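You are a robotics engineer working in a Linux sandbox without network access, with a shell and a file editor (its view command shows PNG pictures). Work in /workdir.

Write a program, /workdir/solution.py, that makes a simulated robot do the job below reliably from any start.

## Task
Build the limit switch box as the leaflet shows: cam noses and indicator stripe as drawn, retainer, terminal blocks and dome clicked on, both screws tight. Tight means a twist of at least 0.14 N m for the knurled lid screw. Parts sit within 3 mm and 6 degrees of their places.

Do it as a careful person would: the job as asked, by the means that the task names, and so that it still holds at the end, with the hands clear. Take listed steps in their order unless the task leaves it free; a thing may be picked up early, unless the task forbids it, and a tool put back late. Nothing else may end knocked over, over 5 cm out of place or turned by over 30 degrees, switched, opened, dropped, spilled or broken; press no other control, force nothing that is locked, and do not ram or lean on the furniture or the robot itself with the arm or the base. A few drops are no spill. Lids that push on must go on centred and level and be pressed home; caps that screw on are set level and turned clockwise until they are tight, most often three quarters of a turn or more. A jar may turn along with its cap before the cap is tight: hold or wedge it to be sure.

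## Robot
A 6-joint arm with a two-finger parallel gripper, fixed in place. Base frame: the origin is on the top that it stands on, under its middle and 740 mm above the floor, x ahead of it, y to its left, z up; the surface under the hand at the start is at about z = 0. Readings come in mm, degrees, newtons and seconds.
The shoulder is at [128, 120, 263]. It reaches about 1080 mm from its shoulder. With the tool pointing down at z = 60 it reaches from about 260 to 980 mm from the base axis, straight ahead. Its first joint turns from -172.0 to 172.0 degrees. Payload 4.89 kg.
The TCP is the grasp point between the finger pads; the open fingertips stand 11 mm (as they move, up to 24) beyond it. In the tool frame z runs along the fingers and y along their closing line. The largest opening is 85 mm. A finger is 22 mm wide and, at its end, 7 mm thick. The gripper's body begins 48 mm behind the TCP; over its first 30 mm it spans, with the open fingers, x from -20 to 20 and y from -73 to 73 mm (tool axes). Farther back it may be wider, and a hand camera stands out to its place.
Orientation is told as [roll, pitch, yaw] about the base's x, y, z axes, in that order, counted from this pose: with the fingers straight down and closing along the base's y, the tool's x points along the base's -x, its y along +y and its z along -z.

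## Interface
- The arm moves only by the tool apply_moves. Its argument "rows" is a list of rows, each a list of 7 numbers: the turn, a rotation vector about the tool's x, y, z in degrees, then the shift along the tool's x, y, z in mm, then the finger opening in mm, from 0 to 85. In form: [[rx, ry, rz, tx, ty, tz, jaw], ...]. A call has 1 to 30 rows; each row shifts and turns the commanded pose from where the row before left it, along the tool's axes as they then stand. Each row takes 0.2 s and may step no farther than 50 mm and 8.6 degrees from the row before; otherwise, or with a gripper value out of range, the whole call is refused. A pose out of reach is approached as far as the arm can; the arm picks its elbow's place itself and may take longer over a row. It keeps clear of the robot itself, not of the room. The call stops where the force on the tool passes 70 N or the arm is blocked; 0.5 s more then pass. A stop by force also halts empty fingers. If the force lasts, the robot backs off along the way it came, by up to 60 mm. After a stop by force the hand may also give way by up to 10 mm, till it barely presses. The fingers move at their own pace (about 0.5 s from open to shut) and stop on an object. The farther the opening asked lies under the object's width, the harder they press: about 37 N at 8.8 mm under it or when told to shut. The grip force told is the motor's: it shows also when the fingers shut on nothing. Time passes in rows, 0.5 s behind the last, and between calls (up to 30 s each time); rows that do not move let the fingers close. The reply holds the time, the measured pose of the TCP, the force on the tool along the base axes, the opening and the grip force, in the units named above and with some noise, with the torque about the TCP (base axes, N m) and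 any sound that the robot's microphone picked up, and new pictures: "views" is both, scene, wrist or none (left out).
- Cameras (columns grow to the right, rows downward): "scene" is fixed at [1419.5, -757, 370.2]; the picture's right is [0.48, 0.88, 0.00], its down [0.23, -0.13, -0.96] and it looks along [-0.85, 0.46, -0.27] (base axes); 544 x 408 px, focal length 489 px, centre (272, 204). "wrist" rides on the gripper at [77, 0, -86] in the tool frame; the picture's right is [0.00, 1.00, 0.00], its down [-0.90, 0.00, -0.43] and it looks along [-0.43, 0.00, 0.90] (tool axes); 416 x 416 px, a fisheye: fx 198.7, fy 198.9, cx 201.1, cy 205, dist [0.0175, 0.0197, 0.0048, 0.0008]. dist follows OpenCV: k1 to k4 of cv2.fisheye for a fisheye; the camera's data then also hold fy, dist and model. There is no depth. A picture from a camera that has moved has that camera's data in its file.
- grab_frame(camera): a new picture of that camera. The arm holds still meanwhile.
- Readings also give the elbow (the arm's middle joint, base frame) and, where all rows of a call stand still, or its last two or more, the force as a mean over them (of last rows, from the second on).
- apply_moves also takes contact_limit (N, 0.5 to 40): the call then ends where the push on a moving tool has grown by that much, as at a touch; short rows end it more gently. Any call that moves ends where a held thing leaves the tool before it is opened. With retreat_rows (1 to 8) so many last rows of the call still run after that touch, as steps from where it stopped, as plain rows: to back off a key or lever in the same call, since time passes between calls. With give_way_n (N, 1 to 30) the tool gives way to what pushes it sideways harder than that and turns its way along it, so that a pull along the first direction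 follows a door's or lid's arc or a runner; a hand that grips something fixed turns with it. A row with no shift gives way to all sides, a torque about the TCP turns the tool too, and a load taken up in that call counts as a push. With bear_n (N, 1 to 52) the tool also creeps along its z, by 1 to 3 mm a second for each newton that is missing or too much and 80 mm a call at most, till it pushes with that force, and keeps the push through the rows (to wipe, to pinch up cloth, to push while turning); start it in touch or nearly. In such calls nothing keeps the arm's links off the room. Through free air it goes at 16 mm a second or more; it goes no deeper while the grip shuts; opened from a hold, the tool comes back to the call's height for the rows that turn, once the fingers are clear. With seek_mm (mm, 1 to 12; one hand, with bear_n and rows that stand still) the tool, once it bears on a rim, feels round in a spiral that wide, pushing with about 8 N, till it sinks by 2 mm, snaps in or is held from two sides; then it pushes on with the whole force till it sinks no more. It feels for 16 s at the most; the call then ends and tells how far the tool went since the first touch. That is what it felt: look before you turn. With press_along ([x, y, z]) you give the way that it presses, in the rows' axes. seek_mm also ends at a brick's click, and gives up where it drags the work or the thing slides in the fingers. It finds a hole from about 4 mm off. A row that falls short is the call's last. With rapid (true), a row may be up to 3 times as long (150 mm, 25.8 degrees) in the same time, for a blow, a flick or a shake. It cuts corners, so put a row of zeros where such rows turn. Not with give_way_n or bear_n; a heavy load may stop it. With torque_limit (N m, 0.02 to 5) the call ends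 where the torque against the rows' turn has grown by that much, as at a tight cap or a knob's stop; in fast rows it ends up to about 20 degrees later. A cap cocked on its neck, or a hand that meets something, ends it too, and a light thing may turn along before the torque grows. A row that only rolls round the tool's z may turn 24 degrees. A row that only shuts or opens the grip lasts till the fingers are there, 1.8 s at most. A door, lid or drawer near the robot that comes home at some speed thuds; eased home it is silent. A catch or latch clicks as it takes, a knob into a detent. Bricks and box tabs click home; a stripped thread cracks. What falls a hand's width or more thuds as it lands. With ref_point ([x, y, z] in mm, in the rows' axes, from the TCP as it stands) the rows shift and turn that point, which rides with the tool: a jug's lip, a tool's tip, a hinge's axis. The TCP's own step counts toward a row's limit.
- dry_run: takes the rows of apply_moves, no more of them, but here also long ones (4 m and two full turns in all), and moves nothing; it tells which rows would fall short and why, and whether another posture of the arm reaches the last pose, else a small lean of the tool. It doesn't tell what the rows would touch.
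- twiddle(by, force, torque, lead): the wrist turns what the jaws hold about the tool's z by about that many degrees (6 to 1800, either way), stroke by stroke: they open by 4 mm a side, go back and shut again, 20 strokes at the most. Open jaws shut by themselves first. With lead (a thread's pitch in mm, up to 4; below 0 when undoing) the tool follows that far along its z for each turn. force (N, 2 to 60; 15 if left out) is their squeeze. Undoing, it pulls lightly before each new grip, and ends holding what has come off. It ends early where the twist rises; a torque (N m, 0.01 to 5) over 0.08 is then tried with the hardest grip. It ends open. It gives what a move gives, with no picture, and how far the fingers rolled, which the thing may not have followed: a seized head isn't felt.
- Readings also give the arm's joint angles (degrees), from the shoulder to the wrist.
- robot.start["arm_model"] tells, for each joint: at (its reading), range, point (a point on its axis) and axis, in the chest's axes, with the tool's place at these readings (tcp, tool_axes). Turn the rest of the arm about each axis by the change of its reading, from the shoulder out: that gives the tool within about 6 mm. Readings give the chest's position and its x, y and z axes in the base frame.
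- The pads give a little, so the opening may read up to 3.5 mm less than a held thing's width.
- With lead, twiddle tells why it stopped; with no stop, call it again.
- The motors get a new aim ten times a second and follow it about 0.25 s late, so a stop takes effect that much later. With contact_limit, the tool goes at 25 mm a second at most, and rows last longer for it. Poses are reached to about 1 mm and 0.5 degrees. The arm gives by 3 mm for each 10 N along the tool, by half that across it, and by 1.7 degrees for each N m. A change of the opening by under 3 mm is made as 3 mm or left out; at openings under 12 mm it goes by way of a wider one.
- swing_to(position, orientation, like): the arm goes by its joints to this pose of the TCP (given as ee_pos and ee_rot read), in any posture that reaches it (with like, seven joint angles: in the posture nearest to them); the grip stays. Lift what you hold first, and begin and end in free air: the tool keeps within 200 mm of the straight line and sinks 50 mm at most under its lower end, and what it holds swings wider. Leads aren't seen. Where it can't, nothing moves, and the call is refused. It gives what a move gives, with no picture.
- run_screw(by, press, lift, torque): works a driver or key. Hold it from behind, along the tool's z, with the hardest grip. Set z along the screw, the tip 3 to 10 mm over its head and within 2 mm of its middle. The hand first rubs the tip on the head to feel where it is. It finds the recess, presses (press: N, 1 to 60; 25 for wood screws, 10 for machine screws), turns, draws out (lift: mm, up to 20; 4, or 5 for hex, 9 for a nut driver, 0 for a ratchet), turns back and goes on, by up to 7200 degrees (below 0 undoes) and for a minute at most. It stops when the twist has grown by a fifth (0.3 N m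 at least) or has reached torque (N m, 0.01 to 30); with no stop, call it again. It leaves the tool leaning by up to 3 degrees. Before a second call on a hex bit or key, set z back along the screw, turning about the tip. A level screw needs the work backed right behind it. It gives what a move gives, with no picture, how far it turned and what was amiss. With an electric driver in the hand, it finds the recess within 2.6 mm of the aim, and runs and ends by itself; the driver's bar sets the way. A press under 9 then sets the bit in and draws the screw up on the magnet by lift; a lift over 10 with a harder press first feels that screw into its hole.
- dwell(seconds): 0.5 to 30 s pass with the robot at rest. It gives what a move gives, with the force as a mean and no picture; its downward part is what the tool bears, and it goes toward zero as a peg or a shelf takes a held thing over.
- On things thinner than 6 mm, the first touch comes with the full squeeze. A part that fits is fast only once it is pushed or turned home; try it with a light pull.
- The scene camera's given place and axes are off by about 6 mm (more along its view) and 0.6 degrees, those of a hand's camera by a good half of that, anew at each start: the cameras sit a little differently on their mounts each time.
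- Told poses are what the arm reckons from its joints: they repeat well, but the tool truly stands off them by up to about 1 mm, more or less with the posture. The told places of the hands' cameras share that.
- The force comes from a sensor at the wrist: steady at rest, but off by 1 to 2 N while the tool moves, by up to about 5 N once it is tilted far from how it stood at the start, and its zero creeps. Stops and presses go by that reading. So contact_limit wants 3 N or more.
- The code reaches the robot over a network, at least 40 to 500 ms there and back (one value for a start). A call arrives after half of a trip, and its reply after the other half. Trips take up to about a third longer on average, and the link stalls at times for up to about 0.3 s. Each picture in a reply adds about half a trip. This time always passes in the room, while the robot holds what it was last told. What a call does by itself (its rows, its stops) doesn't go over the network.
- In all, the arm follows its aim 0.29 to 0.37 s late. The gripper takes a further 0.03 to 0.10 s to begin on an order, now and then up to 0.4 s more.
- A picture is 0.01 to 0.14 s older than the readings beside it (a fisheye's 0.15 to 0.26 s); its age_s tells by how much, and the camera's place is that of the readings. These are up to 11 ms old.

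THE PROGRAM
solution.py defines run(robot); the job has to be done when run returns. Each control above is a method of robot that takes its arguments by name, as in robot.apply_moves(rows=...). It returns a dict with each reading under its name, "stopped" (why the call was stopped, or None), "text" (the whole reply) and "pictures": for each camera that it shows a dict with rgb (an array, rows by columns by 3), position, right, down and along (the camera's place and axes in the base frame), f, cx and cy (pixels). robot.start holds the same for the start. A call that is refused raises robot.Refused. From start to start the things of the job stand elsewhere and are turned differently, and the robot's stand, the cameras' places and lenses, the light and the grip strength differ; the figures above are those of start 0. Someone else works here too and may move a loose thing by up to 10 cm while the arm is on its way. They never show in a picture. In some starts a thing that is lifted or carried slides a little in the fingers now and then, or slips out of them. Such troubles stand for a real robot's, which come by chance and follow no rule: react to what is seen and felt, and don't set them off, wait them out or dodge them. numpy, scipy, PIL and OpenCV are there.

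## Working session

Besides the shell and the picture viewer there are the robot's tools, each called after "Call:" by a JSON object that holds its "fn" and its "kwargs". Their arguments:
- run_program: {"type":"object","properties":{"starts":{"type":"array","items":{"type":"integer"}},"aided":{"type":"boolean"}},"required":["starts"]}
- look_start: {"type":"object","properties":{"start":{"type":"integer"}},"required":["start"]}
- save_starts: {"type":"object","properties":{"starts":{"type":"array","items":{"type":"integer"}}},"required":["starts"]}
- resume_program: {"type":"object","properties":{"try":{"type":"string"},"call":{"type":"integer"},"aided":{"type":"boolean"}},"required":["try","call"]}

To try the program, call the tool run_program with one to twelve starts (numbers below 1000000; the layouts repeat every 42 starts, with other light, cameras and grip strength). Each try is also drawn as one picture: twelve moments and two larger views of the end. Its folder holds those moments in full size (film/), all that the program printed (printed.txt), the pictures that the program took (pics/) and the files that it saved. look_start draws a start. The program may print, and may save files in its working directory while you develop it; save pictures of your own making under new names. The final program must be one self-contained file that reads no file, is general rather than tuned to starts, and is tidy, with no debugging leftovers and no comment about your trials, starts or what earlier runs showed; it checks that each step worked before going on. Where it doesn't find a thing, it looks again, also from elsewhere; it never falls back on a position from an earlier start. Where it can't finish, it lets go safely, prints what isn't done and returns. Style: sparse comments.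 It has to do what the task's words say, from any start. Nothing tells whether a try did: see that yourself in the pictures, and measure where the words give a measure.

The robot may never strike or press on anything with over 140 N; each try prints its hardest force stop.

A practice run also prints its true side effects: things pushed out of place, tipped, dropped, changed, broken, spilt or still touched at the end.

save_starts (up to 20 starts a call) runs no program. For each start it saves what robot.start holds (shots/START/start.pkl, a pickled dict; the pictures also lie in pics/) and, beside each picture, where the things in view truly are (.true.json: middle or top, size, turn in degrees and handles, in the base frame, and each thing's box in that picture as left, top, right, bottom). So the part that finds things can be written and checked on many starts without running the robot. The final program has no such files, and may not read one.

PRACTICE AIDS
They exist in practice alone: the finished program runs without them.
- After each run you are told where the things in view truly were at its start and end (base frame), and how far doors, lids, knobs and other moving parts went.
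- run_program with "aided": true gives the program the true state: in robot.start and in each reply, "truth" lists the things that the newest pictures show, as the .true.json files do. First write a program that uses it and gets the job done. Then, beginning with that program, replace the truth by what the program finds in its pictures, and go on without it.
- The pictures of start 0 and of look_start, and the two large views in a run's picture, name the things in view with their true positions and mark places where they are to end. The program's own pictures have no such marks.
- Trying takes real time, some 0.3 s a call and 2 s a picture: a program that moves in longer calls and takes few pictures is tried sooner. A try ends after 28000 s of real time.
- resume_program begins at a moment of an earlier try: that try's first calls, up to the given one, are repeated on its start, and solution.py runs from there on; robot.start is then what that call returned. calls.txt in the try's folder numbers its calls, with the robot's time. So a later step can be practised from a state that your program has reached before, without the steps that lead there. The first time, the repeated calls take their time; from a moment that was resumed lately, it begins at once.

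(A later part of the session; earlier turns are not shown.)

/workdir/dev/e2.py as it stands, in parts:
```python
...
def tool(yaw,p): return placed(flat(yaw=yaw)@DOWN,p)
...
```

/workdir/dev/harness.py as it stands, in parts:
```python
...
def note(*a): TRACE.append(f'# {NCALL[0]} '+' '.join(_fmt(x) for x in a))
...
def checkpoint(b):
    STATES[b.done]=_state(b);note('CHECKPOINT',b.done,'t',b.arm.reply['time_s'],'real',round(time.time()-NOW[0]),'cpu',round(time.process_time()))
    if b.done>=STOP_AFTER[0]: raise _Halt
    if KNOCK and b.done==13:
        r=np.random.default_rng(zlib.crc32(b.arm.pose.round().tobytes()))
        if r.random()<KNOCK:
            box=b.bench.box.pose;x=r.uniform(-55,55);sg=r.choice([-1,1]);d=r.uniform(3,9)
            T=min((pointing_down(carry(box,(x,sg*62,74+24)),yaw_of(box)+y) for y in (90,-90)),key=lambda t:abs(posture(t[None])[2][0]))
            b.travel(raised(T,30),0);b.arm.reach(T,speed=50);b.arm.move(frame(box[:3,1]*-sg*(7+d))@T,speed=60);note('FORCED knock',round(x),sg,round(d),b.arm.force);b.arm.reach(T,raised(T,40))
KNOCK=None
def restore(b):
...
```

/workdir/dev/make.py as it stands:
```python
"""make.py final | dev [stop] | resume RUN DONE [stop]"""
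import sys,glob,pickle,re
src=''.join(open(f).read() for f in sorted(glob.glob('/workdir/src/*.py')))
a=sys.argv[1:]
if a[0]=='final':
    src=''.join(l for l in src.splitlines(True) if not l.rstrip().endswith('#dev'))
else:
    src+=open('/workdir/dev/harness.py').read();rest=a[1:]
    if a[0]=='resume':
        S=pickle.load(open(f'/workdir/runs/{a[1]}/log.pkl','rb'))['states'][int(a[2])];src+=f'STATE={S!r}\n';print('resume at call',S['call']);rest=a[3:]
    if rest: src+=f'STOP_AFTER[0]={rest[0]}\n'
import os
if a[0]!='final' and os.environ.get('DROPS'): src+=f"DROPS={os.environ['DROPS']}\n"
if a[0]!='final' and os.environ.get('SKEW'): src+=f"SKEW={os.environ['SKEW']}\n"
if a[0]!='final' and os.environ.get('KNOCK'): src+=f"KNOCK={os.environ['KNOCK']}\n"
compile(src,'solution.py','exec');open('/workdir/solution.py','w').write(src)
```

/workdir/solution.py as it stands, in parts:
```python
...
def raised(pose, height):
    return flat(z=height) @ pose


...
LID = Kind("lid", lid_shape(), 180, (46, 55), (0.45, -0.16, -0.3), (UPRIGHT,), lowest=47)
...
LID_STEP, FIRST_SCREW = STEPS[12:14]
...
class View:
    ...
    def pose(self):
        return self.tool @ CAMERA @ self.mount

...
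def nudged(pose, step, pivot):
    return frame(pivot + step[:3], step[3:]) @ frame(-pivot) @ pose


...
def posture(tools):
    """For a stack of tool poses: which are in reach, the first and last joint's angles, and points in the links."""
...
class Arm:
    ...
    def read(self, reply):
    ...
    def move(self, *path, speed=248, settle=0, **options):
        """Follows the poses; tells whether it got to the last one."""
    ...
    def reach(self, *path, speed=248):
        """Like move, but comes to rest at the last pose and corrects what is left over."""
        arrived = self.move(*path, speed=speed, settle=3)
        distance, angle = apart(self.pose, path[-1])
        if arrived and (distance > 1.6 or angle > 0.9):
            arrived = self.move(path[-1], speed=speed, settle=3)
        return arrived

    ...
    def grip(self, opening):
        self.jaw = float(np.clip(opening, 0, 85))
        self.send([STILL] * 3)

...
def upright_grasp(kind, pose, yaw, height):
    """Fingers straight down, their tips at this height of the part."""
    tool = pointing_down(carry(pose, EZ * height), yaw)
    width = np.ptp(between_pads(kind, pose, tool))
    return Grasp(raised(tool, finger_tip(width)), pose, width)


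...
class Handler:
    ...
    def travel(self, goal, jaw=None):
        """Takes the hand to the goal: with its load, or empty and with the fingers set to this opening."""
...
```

Call:
{"fn": "run_program", "kwargs": {"starts": [247,249,250,251,252,253,254,255,256,257,258,259], "aided": true}}

```text
start 247: the program ran to its end; ended at 1927 s after 752 calls; force stops 0; side effects: none; picture: runs/034_start247/film.png
truly, at the start (base frame, mm): shaft bush middle [509.0, -550.0, 9.0], turned 108.0 degrees; cam shaft middle [715.0, -255.0, 51.0], turned 0.0 degrees; red cam middle [719.0, -441.0, 5.0], turned 167.0 degrees; cam spacer middle [894.0, -398.0, 5.0], turned 107.0 degrees; green cam middle [967.0, -290.0, 5.0], turned 128.0 degrees; microswitch middle [478.0, -635.0, 5.0], turned 161.0 degrees; microswitch middle [339.0, -586.0, 5.0], turned -160.0 degrees; switch insulator middle [195.0, -490.0, 4.0], turned 44.0 degrees; switch box lid middle [326.0, -342.0, 30.0], turned 179.0 degrees; indicator drum middle [704.0, -313.0, 8.0], turned -87.0 degrees; switch retainer middle [171.0, -413.0, 6.0], turned 29.0 degrees; grey terminal block middle [845.0, -322.0, 8.0], turned -45.0 degrees; blue terminal block middle [579.0, -508.0, 8.0], turned -55.0 degrees; yellow terminal block middle [978.0, -203.0, 8.0], turned 107.0 degrees; knurled lid screw middle [471.0, -285.0, 6.0], turned -173.0 degrees; knurled lid screw middle [858.0, -252.0, 6.0], turned 67.0 degrees
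truly, at the end (base frame, mm): switch box lid middle [550.0, -370.0, 64.0], turned -180.0 degrees; indicator drum middle [550.0, -370.0, 101.0], turned 0.0 degrees; knurled lid screw middle [622.0, -370.0, 59.0], turned 106.0 degrees; knurled lid screw middle [478.0, -370.0, 59.0], turned 116.0 degrees; clear dome middle [550.0, -370.0, 102.0], turned -117.0 degrees; limit switch box leaflet middle [617.0, -43.0, 133.0], turned -3.0 degrees
The limit switch box is built.
calls 752 pics 200 real 1890 cpu 161 done 17 mishaps 3

start 249: the program ran to its end; ended at 2135 s after 797 calls; force stops 0; side effects: none; picture: runs/034_start249/film.png
truly, at the start (base frame, mm): shaft bush middle [358.0, -375.0, 9.0], turned -8.0 degrees; cam shaft middle [665.0, -255.0, 51.0], turned 0.0 degrees; red cam middle [481.0, -247.0, 5.0], turned -94.0 degrees; cam spacer middle [548.0, -272.0, 5.0], turned 144.0 degrees; green cam middle [786.0, -429.0, 5.0], turned 103.0 degrees; microswitch middle [195.0, -229.0, 5.0], turned -96.0 degrees; microswitch middle [388.0, -556.0, 5.0], turned -178.0 degrees; switch insulator middle [298.0, -391.0, 4.0], turned -40.0 degrees; switch box lid middle [101.0, -314.0, 30.0], turned -3.0 degrees; indicator drum middle [932.0, -414.0, 8.0], turned -64.0 degrees; switch retainer middle [198.0, -569.0, 6.0], turned -30.0 degrees; grey terminal block middle [607.0, -482.0, 8.0], turned -100.0 degrees; blue terminal block middle [640.0, -392.0, 8.0], turned -154.0 degrees; yellow terminal block middle [901.0, -559.0, 8.0], turned 6.0 degrees; knurled lid screw middle [673.0, -480.0, 6.0], turned 160.0 degrees; knurled lid screw middle [858.0, -548.0, 6.0], turned 62.0 degrees
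truly, at the end (base frame, mm): switch box lid middle [500.0, -370.0, 64.0], turned 0.0 degrees; indicator drum middle [500.0, -371.0, 101.0], turned 0.0 degrees; knurled lid screw middle [428.0, -370.0, 59.0], turned 117.0 degrees; knurled lid screw middle [572.0, -370.0, 59.0], turned 126.0 degrees; clear dome middle [500.0, -370.0, 102.0], turned -48.0 degrees; limit switch box leaflet middle [618.0, -112.0, 133.0], turned -2.0 degrees
The limit switch box is built.
calls 797 pics 221 real 2106 cpu 174 done 17 mishaps 2

start 250: the program ran to its end; ended at 2123 s after 786 calls; force stops 0; side effects: none; picture: runs/034_start250/film.png
truly, at the start (base frame, mm): shaft bush middle [928.0, -319.0, 9.0], turned 61.0 degrees; cam shaft middle [715.0, -255.0, 51.0], turned 0.0 degrees; red cam middle [787.0, -181.0, 5.0], turned -145.0 degrees; cam spacer middle [876.0, -488.0, 5.0], turned -103.0 degrees; green cam middle [861.0, -420.0, 5.0], turned 67.0 degrees; microswitch middle [426.0, -528.0, 5.0], turned 129.0 degrees; microswitch middle [320.0, -561.0, 5.0], turned -177.0 degrees; switch insulator middle [231.0, -545.0, 4.0], turned 11.0 degrees; switch box lid middle [572.0, -235.0, 30.0], turned 12.0 degrees; indicator drum middle [790.0, -573.0, 8.0], turned 70.0 degrees; switch retainer middle [241.0, -481.0, 6.0], turned -9.0 degrees; grey terminal block middle [1006.0, -430.0, 8.0], turned -112.0 degrees; blue terminal block middle [545.0, -470.0, 8.0], turned -131.0 degrees; yellow terminal block middle [718.0, -466.0, 8.0], turned -170.0 degrees; knurled lid screw middle [693.0, -393.0, 6.0], turned -80.0 degrees; knurled lid screw middle [616.0, -517.0, 6.0], turned -130.0 degrees
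truly, at the end (base frame, mm): switch box lid middle [550.0, -370.0, 64.0], turned 0.0 degrees; indicator drum middle [550.0, -370.0, 101.0], turned 0.0 degrees; knurled lid screw middle [622.0, -370.0, 59.0], turned 85.0 degrees; knurled lid screw middle [478.0, -370.0, 59.0], turned 115.0 degrees; clear dome middle [550.0, -370.0, 102.0], turned 35.0 degrees; limit switch box leaflet middle [551.0, -38.0, 133.0], turned -2.0 degrees
The limit switch box is built.
calls 786 pics 205 real 1958 cpu 147 done 17 mishaps 1

start 251: the program ran to its end; ended at 2054 s after 740 calls; force stops 0; side effects: none; picture: runs/034_start251/film.png
truly, at the start (base frame, mm): shaft bush middle [729.0, -337.0, 9.0], turned 165.0 degrees; cam shaft middle [615.0, -255.0, 51.0], turned 0.0 degrees; red cam middle [649.0, -638.0, 5.0], turned 73.0 degrees; cam spacer middle [759.0, -462.0, 5.0], turned -20.0 degrees; green cam middle [595.0, -353.0, 5.0], turned 163.0 degrees; microswitch middle [566.0, -525.0, 5.0], turned -83.0 degrees; microswitch middle [364.0, -591.0, 5.0], turned 106.0 degrees; switch insulator middle [374.0, -500.0, 4.0], turned 176.0 degrees; switch box lid middle [239.0, -274.0, 30.0], turned 133.0 degrees; indicator drum middle [917.0, -508.0, 8.0], turned 40.0 degrees; switch retainer middle [156.0, -403.0, 6.0], turned -4.0 degrees; grey terminal block middle [780.0, -398.0, 8.0], turned 42.0 degrees; blue terminal block middle [769.0, -232.0, 8.0], turned -78.0 degrees; yellow terminal block middle [651.0, -432.0, 8.0], turned 65.0 degrees; knurled lid screw middle [422.0, -307.0, 11.0], turned 159.0 degrees; knurled lid screw middle [844.0, -504.0, 6.0], turned -27.0 degrees
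truly, at the end (base frame, mm): switch box lid middle [450.0, -370.0, 64.0], turned 180.0 degrees; indicator drum middle [450.0, -369.0, 101.0], turned -1.0 degrees; knurled lid screw middle [522.0, -370.0, 59.0], turned 117.0 degrees; knurled lid screw middle [378.0, -370.0, 59.0], turned 110.0 degrees; clear dome middle [450.0, -370.0, 102.0], turned -170.0 degrees; limit switch box leaflet middle [512.0, -67.0, 133.0], turned -1.0 degrees
The limit switch box is built.
calls 740 pics 198 real 1897 cpu 148 done 17 mishaps 0

start 252: the program ran to its end; ended at 2244 s after 733 calls; force stops 0; side effects: none; picture: runs/034_start252/film.png
truly, at the start (base frame, mm): shaft bush middle [542.0, -410.0, 9.0], turned 140.0 degrees; cam shaft middle [715.0, -205.0, 51.0], turned 0.0 degrees; red cam middle [772.0, -499.0, 5.0], turned 19.0 degrees; cam spacer middle [708.0, -455.0, 5.0], turned -35.0 degrees; green cam middle [745.0, -348.0, 5.0], turned 97.0 degrees; microswitch middle [595.0, -541.0, 5.0], turned 81.0 degrees; microswitch middle [474.0, -175.0, 5.0], turned 122.0 degrees; switch insulator middle [449.0, -423.0, 4.0], turned 57.0 degrees; switch box lid middle [289.0, -202.0, 30.0], turned -7.0 degrees; indicator drum middle [919.0, -430.0, 8.0], turned 111.0 degrees; switch retainer middle [311.0, -418.0, 6.0], turned -5.0 degrees; grey terminal block middle [859.0, -245.0, 8.0], turned -103.0 degrees; blue terminal block middle [913.0, -107.0, 8.0], turned 170.0 degrees; yellow terminal block middle [914.0, -56.0, 8.0], turned 177.0 degrees; knurled lid screw middle [730.0, -153.0, 6.0], turned -67.0 degrees; knurled lid screw middle [894.0, -336.0, 6.0], turned 118.0 degrees
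truly, at the end (base frame, mm): switch box lid middle [550.0, -320.0, 64.0], turned 0.0 degrees; indicator drum middle [549.0, -320.0, 101.0], turned -180.0 degrees; knurled lid screw middle [622.0, -320.0, 59.0], turned 116.0 degrees; knurled lid screw middle [478.0, -320.0, 59.0], turned 112.0 degrees; clear dome middle [550.0, -320.0, 102.0], turned 120.0 degrees; limit switch box leaflet middle [555.0, 13.0, 133.0], turned -3.0 degrees
The limit switch box is built.
calls 733 pics 189 real 2152 cpu 155 done 17 mishaps 1

start 253: the program ran to its end; ended at 2093 s after 697 calls; force stops 0; side effects: none; picture: runs/034_start253/film.png
truly, at the start (base frame, mm): shaft bush middle [535.0, -219.0, 9.0], turned -151.0 degrees; cam shaft middle [665.0, -255.0, 51.0], turned 0.0 degrees; red cam middle [706.0, -359.0, 5.0], turned -156.0 degrees; cam spacer middle [462.0, -485.0, 5.0], turned -8.0 degrees; green cam middle [601.0, -232.0, 5.0], turned -139.0 degrees; microswitch middle [251.0, -601.0, 5.0], turned -52.0 degrees; microswitch middle [471.0, -567.0, 5.0], turned 72.0 degrees; switch insulator middle [391.0, -236.0, 4.0], turned 154.0 degrees; switch box lid middle [317.0, -418.0, 30.0], turned -126.0 degrees; indicator drum middle [735.0, -517.0, 8.0], turned 151.0 degrees; switch retainer middle [90.0, -441.0, 6.0], turned -10.0 degrees; grey terminal block middle [874.0, -313.0, 8.0], turned -101.0 degrees; blue terminal block middle [837.0, -235.0, 8.0], turned -156.0 degrees; yellow terminal block middle [642.0, -347.0, 8.0], turned 151.0 degrees; knurled lid screw middle [857.0, -372.0, 6.0], turned -17.0 degrees; knurled lid screw middle [526.0, -284.0, 6.0], turned -170.0 degrees
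truly, at the end (base frame, mm): switch box lid middle [500.0, -370.0, 64.0], turned 180.0 degrees; indicator drum middle [500.0, -370.0, 101.0], turned -179.0 degrees; knurled lid screw middle [572.0, -370.0, 59.0], turned 38.0 degrees; knurled lid screw middle [428.0, -370.0, 59.0], turned 115.0 degrees; clear dome middle [500.0, -370.0, 102.0], turned 164.0 degrees; limit switch box leaflet middle [400.0, -38.0, 133.0], turned 3.0 degrees
The limit switch box is built.
calls 697 pics 195 real 1956 cpu 138 done 17 mishaps 1

start 254: the program ran to its end; ended at 1935 s after 732 calls; force stops 0; side effects: none; picture: runs/034_start254/film.png
truly, at the start (base frame, mm): shaft bush middle [470.0, -455.0, 9.0], turned 159.0 degrees; cam shaft middle [715.0, -205.0, 51.0], turned 0.0 degrees; red cam middle [966.0, -114.0, 5.0], turned 145.0 degrees; cam spacer middle [561.0, -470.0, 5.0], turned -150.0 degrees; green cam middle [724.0, -466.0, 5.0], turned 45.0 degrees; microswitch middle [301.0, -184.0, 5.0], turned -177.0 degrees; microswitch middle [494.0, -190.0, 5.0], turned 176.0 degrees; switch insulator middle [424.0, -533.0, 4.0], turned -85.0 degrees; switch box lid middle [346.0, -278.0, 30.0], turned -7.0 degrees; indicator drum middle [824.0, -308.0, 8.0], turned 60.0 degrees; switch retainer middle [150.0, -394.0, 6.0], turned 7.0 degrees; grey terminal block middle [609.0, -188.0, 8.0], turned -176.0 degrees; blue terminal block middle [935.0, -319.0, 8.0], turned -179.0 degrees; yellow terminal block middle [897.0, -477.0, 8.0], turned 127.0 degrees; knurled lid screw middle [730.0, -351.0, 6.0], turned 70.0 degrees; knurled lid screw middle [892.0, -201.0, 6.0], turned -149.0 degrees
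truly, at the end (base frame, mm): switch box lid middle [550.0, -320.0, 64.0], turned 0.0 degrees; indicator drum middle [550.0, -320.0, 101.0], turned 1.0 degrees; knurled lid screw middle [622.0, -320.0, 59.0], turned 87.0 degrees; knurled lid screw middle [478.0, -320.0, 59.0], turned 119.0 degrees; clear dome middle [550.0, -320.0, 102.0], turned -163.0 degrees; limit switch box leaflet middle [438.0, -22.0, 133.0], turned -9.0 degrees
The limit switch box is built.
calls 732 pics 196 real 1825 cpu 141 done 17 mishaps 0

start 255: the program ran to its end; ended at 2229 s after 707 calls; force stops 0; side effects: none; picture: runs/034_start255/film.png
truly, at the start (base frame, mm): shaft bush middle [818.0, -322.0, 9.0], turned -66.0 degrees; cam shaft middle [665.0, -205.0, 51.0], turned 0.0 degrees; red cam middle [793.0, -441.0, 5.0], turned 77.0 degrees; cam spacer middle [516.0, -213.0, 5.0], turned -95.0 degrees; green cam middle [599.0, -208.0, 5.0], turned 53.0 degrees; microswitch middle [432.0, -596.0, 5.0], turned -94.0 degrees; microswitch middle [391.0, -181.0, 5.0], turned 160.0 degrees; switch insulator middle [289.0, -236.0, 4.0], turned -147.0 degrees; switch box lid middle [259.0, -324.0, 30.0], turned 0.0 degrees; indicator drum middle [721.0, -342.0, 8.0], turned -21.0 degrees; switch retainer middle [186.0, -431.0, 6.0], turned 27.0 degrees; grey terminal block middle [628.0, -334.0, 8.0], turned -88.0 degrees; blue terminal block middle [825.0, -226.0, 8.0], turned 104.0 degrees; yellow terminal block middle [787.0, -129.0, 8.0], turned 9.0 degrees; knurled lid screw middle [482.0, -137.0, 6.0], turned -8.0 degrees; knurled lid screw middle [485.0, -445.0, 6.0], turned -149.0 degrees
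truly, at the end (base frame, mm): switch box lid middle [500.0, -320.0, 64.0], turned 0.0 degrees; indicator drum middle [500.0, -321.0, 101.0], turned 0.0 degrees; knurled lid screw middle [572.0, -320.0, 59.0], turned 36.0 degrees; knurled lid screw middle [428.0, -320.0, 59.0], turned 123.0 degrees; clear dome middle [500.0, -320.0, 102.0], turned -123.0 degrees; limit switch box leaflet middle [593.0, 12.0, 133.0], turned 3.0 degrees
The limit switch box is built.
calls 707 pics 192 real 2024 cpu 148 done 17 mishaps 2

start 256: the program ran to its end; ended at 2204 s after 824 calls; force stops 0; side effects: none; picture: runs/034_start256/film.png
truly, at the start (base frame, mm): shaft bush middle [762.0, -414.0, 9.0], turned 18.0 degrees; cam shaft middle [665.0, -255.0, 51.0], turned 0.0 degrees; red cam middle [962.0, -320.0, 5.0], turned -107.0 degrees; cam spacer middle [843.0, -387.0, 5.0], turned 43.0 degrees; green cam middle [719.0, -621.0, 5.0], turned 57.0 degrees; microswitch middle [326.0, -344.0, 5.0], turned -140.0 degrees; microswitch middle [354.0, -278.0, 5.0], turned 91.0 degrees; switch insulator middle [401.0, -202.0, 4.0], turned 157.0 degrees; switch box lid middle [162.0, -316.0, 30.0], turned 35.0 degrees; indicator drum middle [821.0, -478.0, 8.0], turned -21.0 degrees; switch retainer middle [181.0, -568.0, 6.0], turned -21.0 degrees; grey terminal block middle [483.0, -205.0, 8.0], turned -7.0 degrees; blue terminal block middle [641.0, -515.0, 8.0], turned -2.0 degrees; yellow terminal block middle [687.0, -466.0, 8.0], turned -15.0 degrees; knurled lid screw middle [427.0, -269.0, 6.0], turned -166.0 degrees; knurled lid screw middle [589.0, -237.0, 6.0], turned 78.0 degrees
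truly, at the end (base frame, mm): switch box lid middle [500.0, -370.0, 64.0], turned 0.0 degrees; indicator drum middle [500.0, -370.0, 101.0], turned 0.0 degrees; knurled lid screw middle [572.0, -370.0, 59.0], turned 90.0 degrees; knurled lid screw middle [428.0, -370.0, 59.0], turned 59.0 degrees; clear dome middle [500.0, -370.0, 102.0], turned -77.0 degrees; limit switch box leaflet middle [496.0, -46.0, 133.0], turned -1.0 degrees
The limit switch box is built.
calls 824 pics 224 real 2048 cpu 154 done 17 mishaps 4

start 257: the program ran to its end; ended at 1866 s after 621 calls; force stops 0; side effects: none; picture: runs/034_start257/film.png
truly, at the start (base frame, mm): shaft bush middle [724.0, -397.0, 9.0], turned -116.0 degrees; cam shaft middle [715.0, -205.0, 51.0], turned 0.0 degrees; red cam middle [880.0, -286.0, 5.0], turned -24.0 degrees; cam spacer middle [779.0, -256.0, 5.0], turned 178.0 degrees; green cam middle [843.0, -451.0, 5.0], turned 95.0 degrees; microswitch middle [560.0, -158.0, 5.0], turned -69.0 degrees; microswitch middle [223.0, -556.0, 5.0], turned 19.0 degrees; switch insulator middle [334.0, -114.0, 4.0], turned 140.0 degrees; switch box lid middle [271.0, -277.0, 30.0], turned 156.0 degrees; indicator drum middle [910.0, -114.0, 8.0], turned 110.0 degrees; switch retainer middle [279.0, -516.0, 6.0], turned 17.0 degrees; grey terminal block middle [694.0, -274.0, 8.0], turned -59.0 degrees; blue terminal block middle [615.0, -420.0, 8.0], turned -12.0 degrees; yellow terminal block middle [623.0, -123.0, 8.0], turned -78.0 degrees; knurled lid screw middle [850.0, -570.0, 6.0], turned 60.0 degrees; knurled lid screw middle [525.0, -474.0, 6.0], turned -141.0 degrees
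truly, at the end (base frame, mm): switch box lid middle [550.0, -320.0, 64.0], turned -180.0 degrees; indicator drum middle [550.0, -320.0, 101.0], turned 1.0 degrees; knurled lid screw middle [622.0, -320.0, 59.0], turned 86.0 degrees; knurled lid screw middle [478.0, -320.0, 59.0], turned 118.0 degrees; clear dome middle [550.0, -320.0, 102.0], turned -131.0 degrees; limit switch box leaflet middle [594.0, 15.0, 133.0], turned -2.0 degrees
The limit switch box is built.
calls 621 pics 167 real 1811 cpu 132 done 17 mishaps 0

start 258: the program ran to its end; ended at 1952 s after 741 calls; force stops 0; side effects: none; picture: runs/034_start258/film.png
truly, at the start (base frame, mm): shaft bush middle [868.0, -92.0, 9.0], turned 165.0 degrees; cam shaft middle [715.0, -205.0, 51.0], turned 0.0 degrees; red cam middle [705.0, -422.0, 5.0], turned -99.0 degrees; cam spacer middle [641.0, -145.0, 5.0], turned 9.0 degrees; green cam middle [728.0, -369.0, 5.0], turned -161.0 degrees; microswitch middle [98.0, -365.0, 5.0], turned -173.0 degrees; microswitch middle [324.0, -511.0, 5.0], turned 128.0 degrees; switch insulator middle [636.0, -542.0, 4.0], turned 41.0 degrees; switch box lid middle [343.0, -321.0, 30.0], turned -25.0 degrees; indicator drum middle [915.0, -131.0, 8.0], turned 1.0 degrees; switch retainer middle [187.0, -265.0, 6.0], turned 36.0 degrees; grey terminal block middle [782.0, -406.0, 8.0], turned 6.0 degrees; blue terminal block middle [685.0, -307.0, 8.0], turned 110.0 degrees; yellow terminal block middle [932.0, -302.0, 8.0], turned -114.0 degrees; knurled lid screw middle [827.0, -260.0, 6.0], turned 3.0 degrees; knurled lid screw middle [579.0, -153.0, 6.0], turned -50.0 degrees
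truly, at the end (base frame, mm): switch box lid middle [550.0, -320.0, 64.0], turned 0.0 degrees; indicator drum middle [550.0, -320.0, 101.0], turned 0.0 degrees; knurled lid screw middle [622.0, -320.0, 59.0], turned 88.0 degrees; knurled lid screw middle [478.0, -320.0, 59.0], turned 118.0 degrees; clear dome middle [550.0, -320.0, 102.0], turned 7.0 degrees; limit switch box leaflet middle [490.0, 11.0, 133.0], turned -2.0 degrees
The limit switch box is built.
calls 741 pics 196 real 1937 cpu 145 done 17 mishaps 0

start 259: the program ran to its end; ended at 1965 s after 739 calls; force stops 0; side effects: none; picture: runs/034_start259/film.png
truly, at the start (base frame, mm): shaft bush middle [558.0, -215.0, 9.0], turned -72.0 degrees; cam shaft middle [665.0, -255.0, 51.0], turned 0.0 degrees; red cam middle [895.0, -472.0, 5.0], turned 51.0 degrees; cam spacer middle [713.0, -197.0, 5.0], turned 5.0 degrees; green cam middle [495.0, -217.0, 5.0], turned -13.0 degrees; microswitch middle [536.0, -472.0, 5.0], turned 28.0 degrees; microswitch middle [299.0, -643.0, 5.0], turned 6.0 degrees; switch insulator middle [372.0, -267.0, 4.0], turned 77.0 degrees; switch box lid middle [377.0, -490.0, 30.0], turned 151.0 degrees; indicator drum middle [661.0, -366.0, 8.0], turned -123.0 degrees; switch retainer middle [175.0, -450.0, 6.0], turned 40.0 degrees; grey terminal block middle [758.0, -146.0, 8.0], turned -48.0 degrees; blue terminal block middle [884.0, -305.0, 8.0], turned 165.0 degrees; yellow terminal block middle [789.0, -412.0, 8.0], turned -161.0 degrees; knurled lid screw middle [542.0, -297.0, 6.0], turned -160.0 degrees; knurled lid screw middle [402.0, -208.0, 6.0], turned -39.0 degrees
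truly, at the end (base frame, mm): switch box lid middle [500.0, -370.0, 64.0], turned 180.0 degrees; indicator drum middle [500.0, -370.0, 101.0], turned 180.0 degrees; knurled lid screw middle [428.0, -370.0, 59.0], turned 117.0 degrees; knurled lid screw middle [572.0, -370.0, 59.0], turned 86.0 degrees; clear dome middle [500.0, -370.0, 102.0], turned -102.0 degrees; limit switch box leaflet middle [467.0, -35.0, 133.0], turned -6.0 degrees
The limit switch box is built.
calls 739 pics 199 real 1894 cpu 146 done 17 mishaps 0
```

```bash
cd /workdir; for d in runs/034_*; do r=$(basename $d); echo "== $r leant $(grep -c leant $d/trace.txt)"; bash dev/brief.sh $r | grep -E "MISHAP|FORCED|drift|dab|inspect lid |TROUBLE|drag|out of reach|thud|leant" | cut -c1-150; grep -E "inspect lid [0-9]" $d/trace.txt | tail -n +2 | cut -c1-90; done
```

```text
== 034_start247 leant 0
# 287 MISHAP the microswitch has slid in the fingers
# 307 MISHAP the microswitch has slid in the fingers
# 430 MISHAP the yellow terminal block is not where it was
# 607 dab (0 0) 6.7
# 609 dab (2 0) 8.0
# 611 dab (-2 0) 0.5
== 034_start249 leant 0
# 118 MISHAP the fingers did not close on the red cam
214 apply_m {n:22, j:48} t=513.6 p=[196.2, -230.2, 110.1] F=[-0.1, -0.5, 2.5] o=48.3 out of reach, approached as far as the arm can: row 18 (row 18: t
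# 214 MISHAP the arm was stopped on its way
216 apply_m {n:26, j:85} t=520.0 p=[167.4, -206.2, 121.9] F=[0.6, 0.7, 1.2] o=85.1 out of reach, approached as far as the arm can: row 22 (row 22: the
# 593 FORCED knock 6 1 3 [-0.2  6.8  1. ]
== 034_start250 leant 0
# 276 MISHAP the microswitch has slid in the fingers
# 584 FORCED knock 17 -1 5 [ 1.  -7.2  1. ]
# 673 inspect lid screw 0.7 [-1.6 -0.2  3.5] [0.2 0.9 0. ]
== 034_start251 leant 0
# 627 inspect lid screw 0.65 [-1.5  0.7  2.9] [0.2 0.9 0. ]
== 034_start252 leant 0
# 509 FORCED knock -31 1 6 [ 1.8 15.5  2.7]
# 540 MISHAP the lid screw has slid in the fingers
# 646 inspect lid screw 0.68 [-1.5 -1.   0.1] [-0.5  1.2  0. ]
# 549 inspect lid 0.77 [-0.1 -0.5 -0.2] [-0.1  0.1  0.1]
== 034_start253 leant 0
# 259 MISHAP the insulator is not where it was
# 520 FORCED knock 55 -1 5 [ -0.7 -10.4   1.1]
# 602 inspect lid screw 0.57 [-1.5 -0.8  3.1] [-0.5  0.9 -0. ]
== 034_start254 leant 0
# 548 FORCED knock -51 1 5 [-0.6 11.6  1.7]
# 581 dab (0 0) 6.6
# 583 dab (2 0) -0.1
# 618 dab (0 0) 6.6
# 620 dab (2 0) 7.9
# 622 dab (-2 0) 8.8
# 624 dab (1 1.7) 9.1
# 626 dab (-1 -1.7) 0.5
== 034_start255 leant 0
# 386 MISHAP the yellow terminal block has slid in the fingers
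# 514 MISHAP the lid screw has left the fingers
# 519 inspect lid 0.7 [ 0.2  0.4 -0.2] [0.1 0.1 0.3]
== 034_start256 leant 0
# 242 MISHAP the green cam has slid in the fingers
# 456 MISHAP the yellow terminal block has slid in the fingers
# 526 MISHAP the grey terminal block has slid in the fingers
# 609 FORCED knock 43 1 4 [-2.   9.4  3.5]
# 716 MISHAP the indicator drum is not where it was
== 034_start257 leant 0
# 518 dab (0 0) 7.1
# 520 dab (2 0) 8.7
# 522 dab (-2 0) 9.1
# 524 dab (1 1.7) 8.0
# 526 dab (-1 -1.7) 6.8
# 528 dab (-1 1.7) 9.2
# 530 dab (1 -1.7) 1.0
== 034_start258 leant 0
# 542 FORCED knock -55 -1 7 [ -0.9 -14.2   0.3]
# 630 dab (0 0) 9.5
# 632 dab (2 0) 7.4
# 634 dab (-2 0) 0.0
== 034_start259 leant 0
# 601 dab (0 0) 7.1
# 603 dab (2 0) 6.9
# 605 dab (-2 0) 9.1
# 607 dab (1 1.7) 0.1
```

```bash
cd /workdir && cat > /tmp/e.py <<'E'
s=open('dev/harness.py').read()
i=s.index("            box=b.bench.box.pose;x=r.uniform");j=s.index("KNOCK=None")
s=s[:i]+'''            box=b.bench.box.pose;G=[upright_grasp(LID,box@LID_STEP.seat,y,47) for y in range(0,360,90)];g=min(G,key=lambda g:abs(posture(g.tool[None])[2][0]))
            an=r.uniform(0,6.3);off=2.2*np.array([np.cos(an),np.sin(an),0]);yaw=r.uniform(-9,9);a=b.arm
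            b.travel(raised(g.tool,30),g.width+10);a.reach(g.tool,speed=50);a.grip(0);a.reach(raised(g.tool,6),speed=30)
            T=nudged(g.tool,np.r_[off,0,0,yaw],g.tool[:3,3]);a.reach(raised(T,6),speed=30);a.move(T,speed=15,contact_limit=4)
            note('FORCED knock',off,round(yaw),round(a.pose[2,3]-g.tool[2,3],1));a.grip(g.width+10);a.reach(raised(a.aim,45))
'''+s[j:]
open('dev/harness.py','w').write(s)
E
python3 /tmp/e.py; KNOCK=0.75 python3 dev/make.py dev; tail -3 solution.py
```

```text
        print('calls',NCALL[0],'pics',len(LOG),'real',round(time.time()-NOW[0]),'cpu',round(time.process_time()),'done',max(STATES,default=None),'mishaps',sum('MISHAP' in l for l in TRACE))
STATE=None
KNOCK=0.75
```

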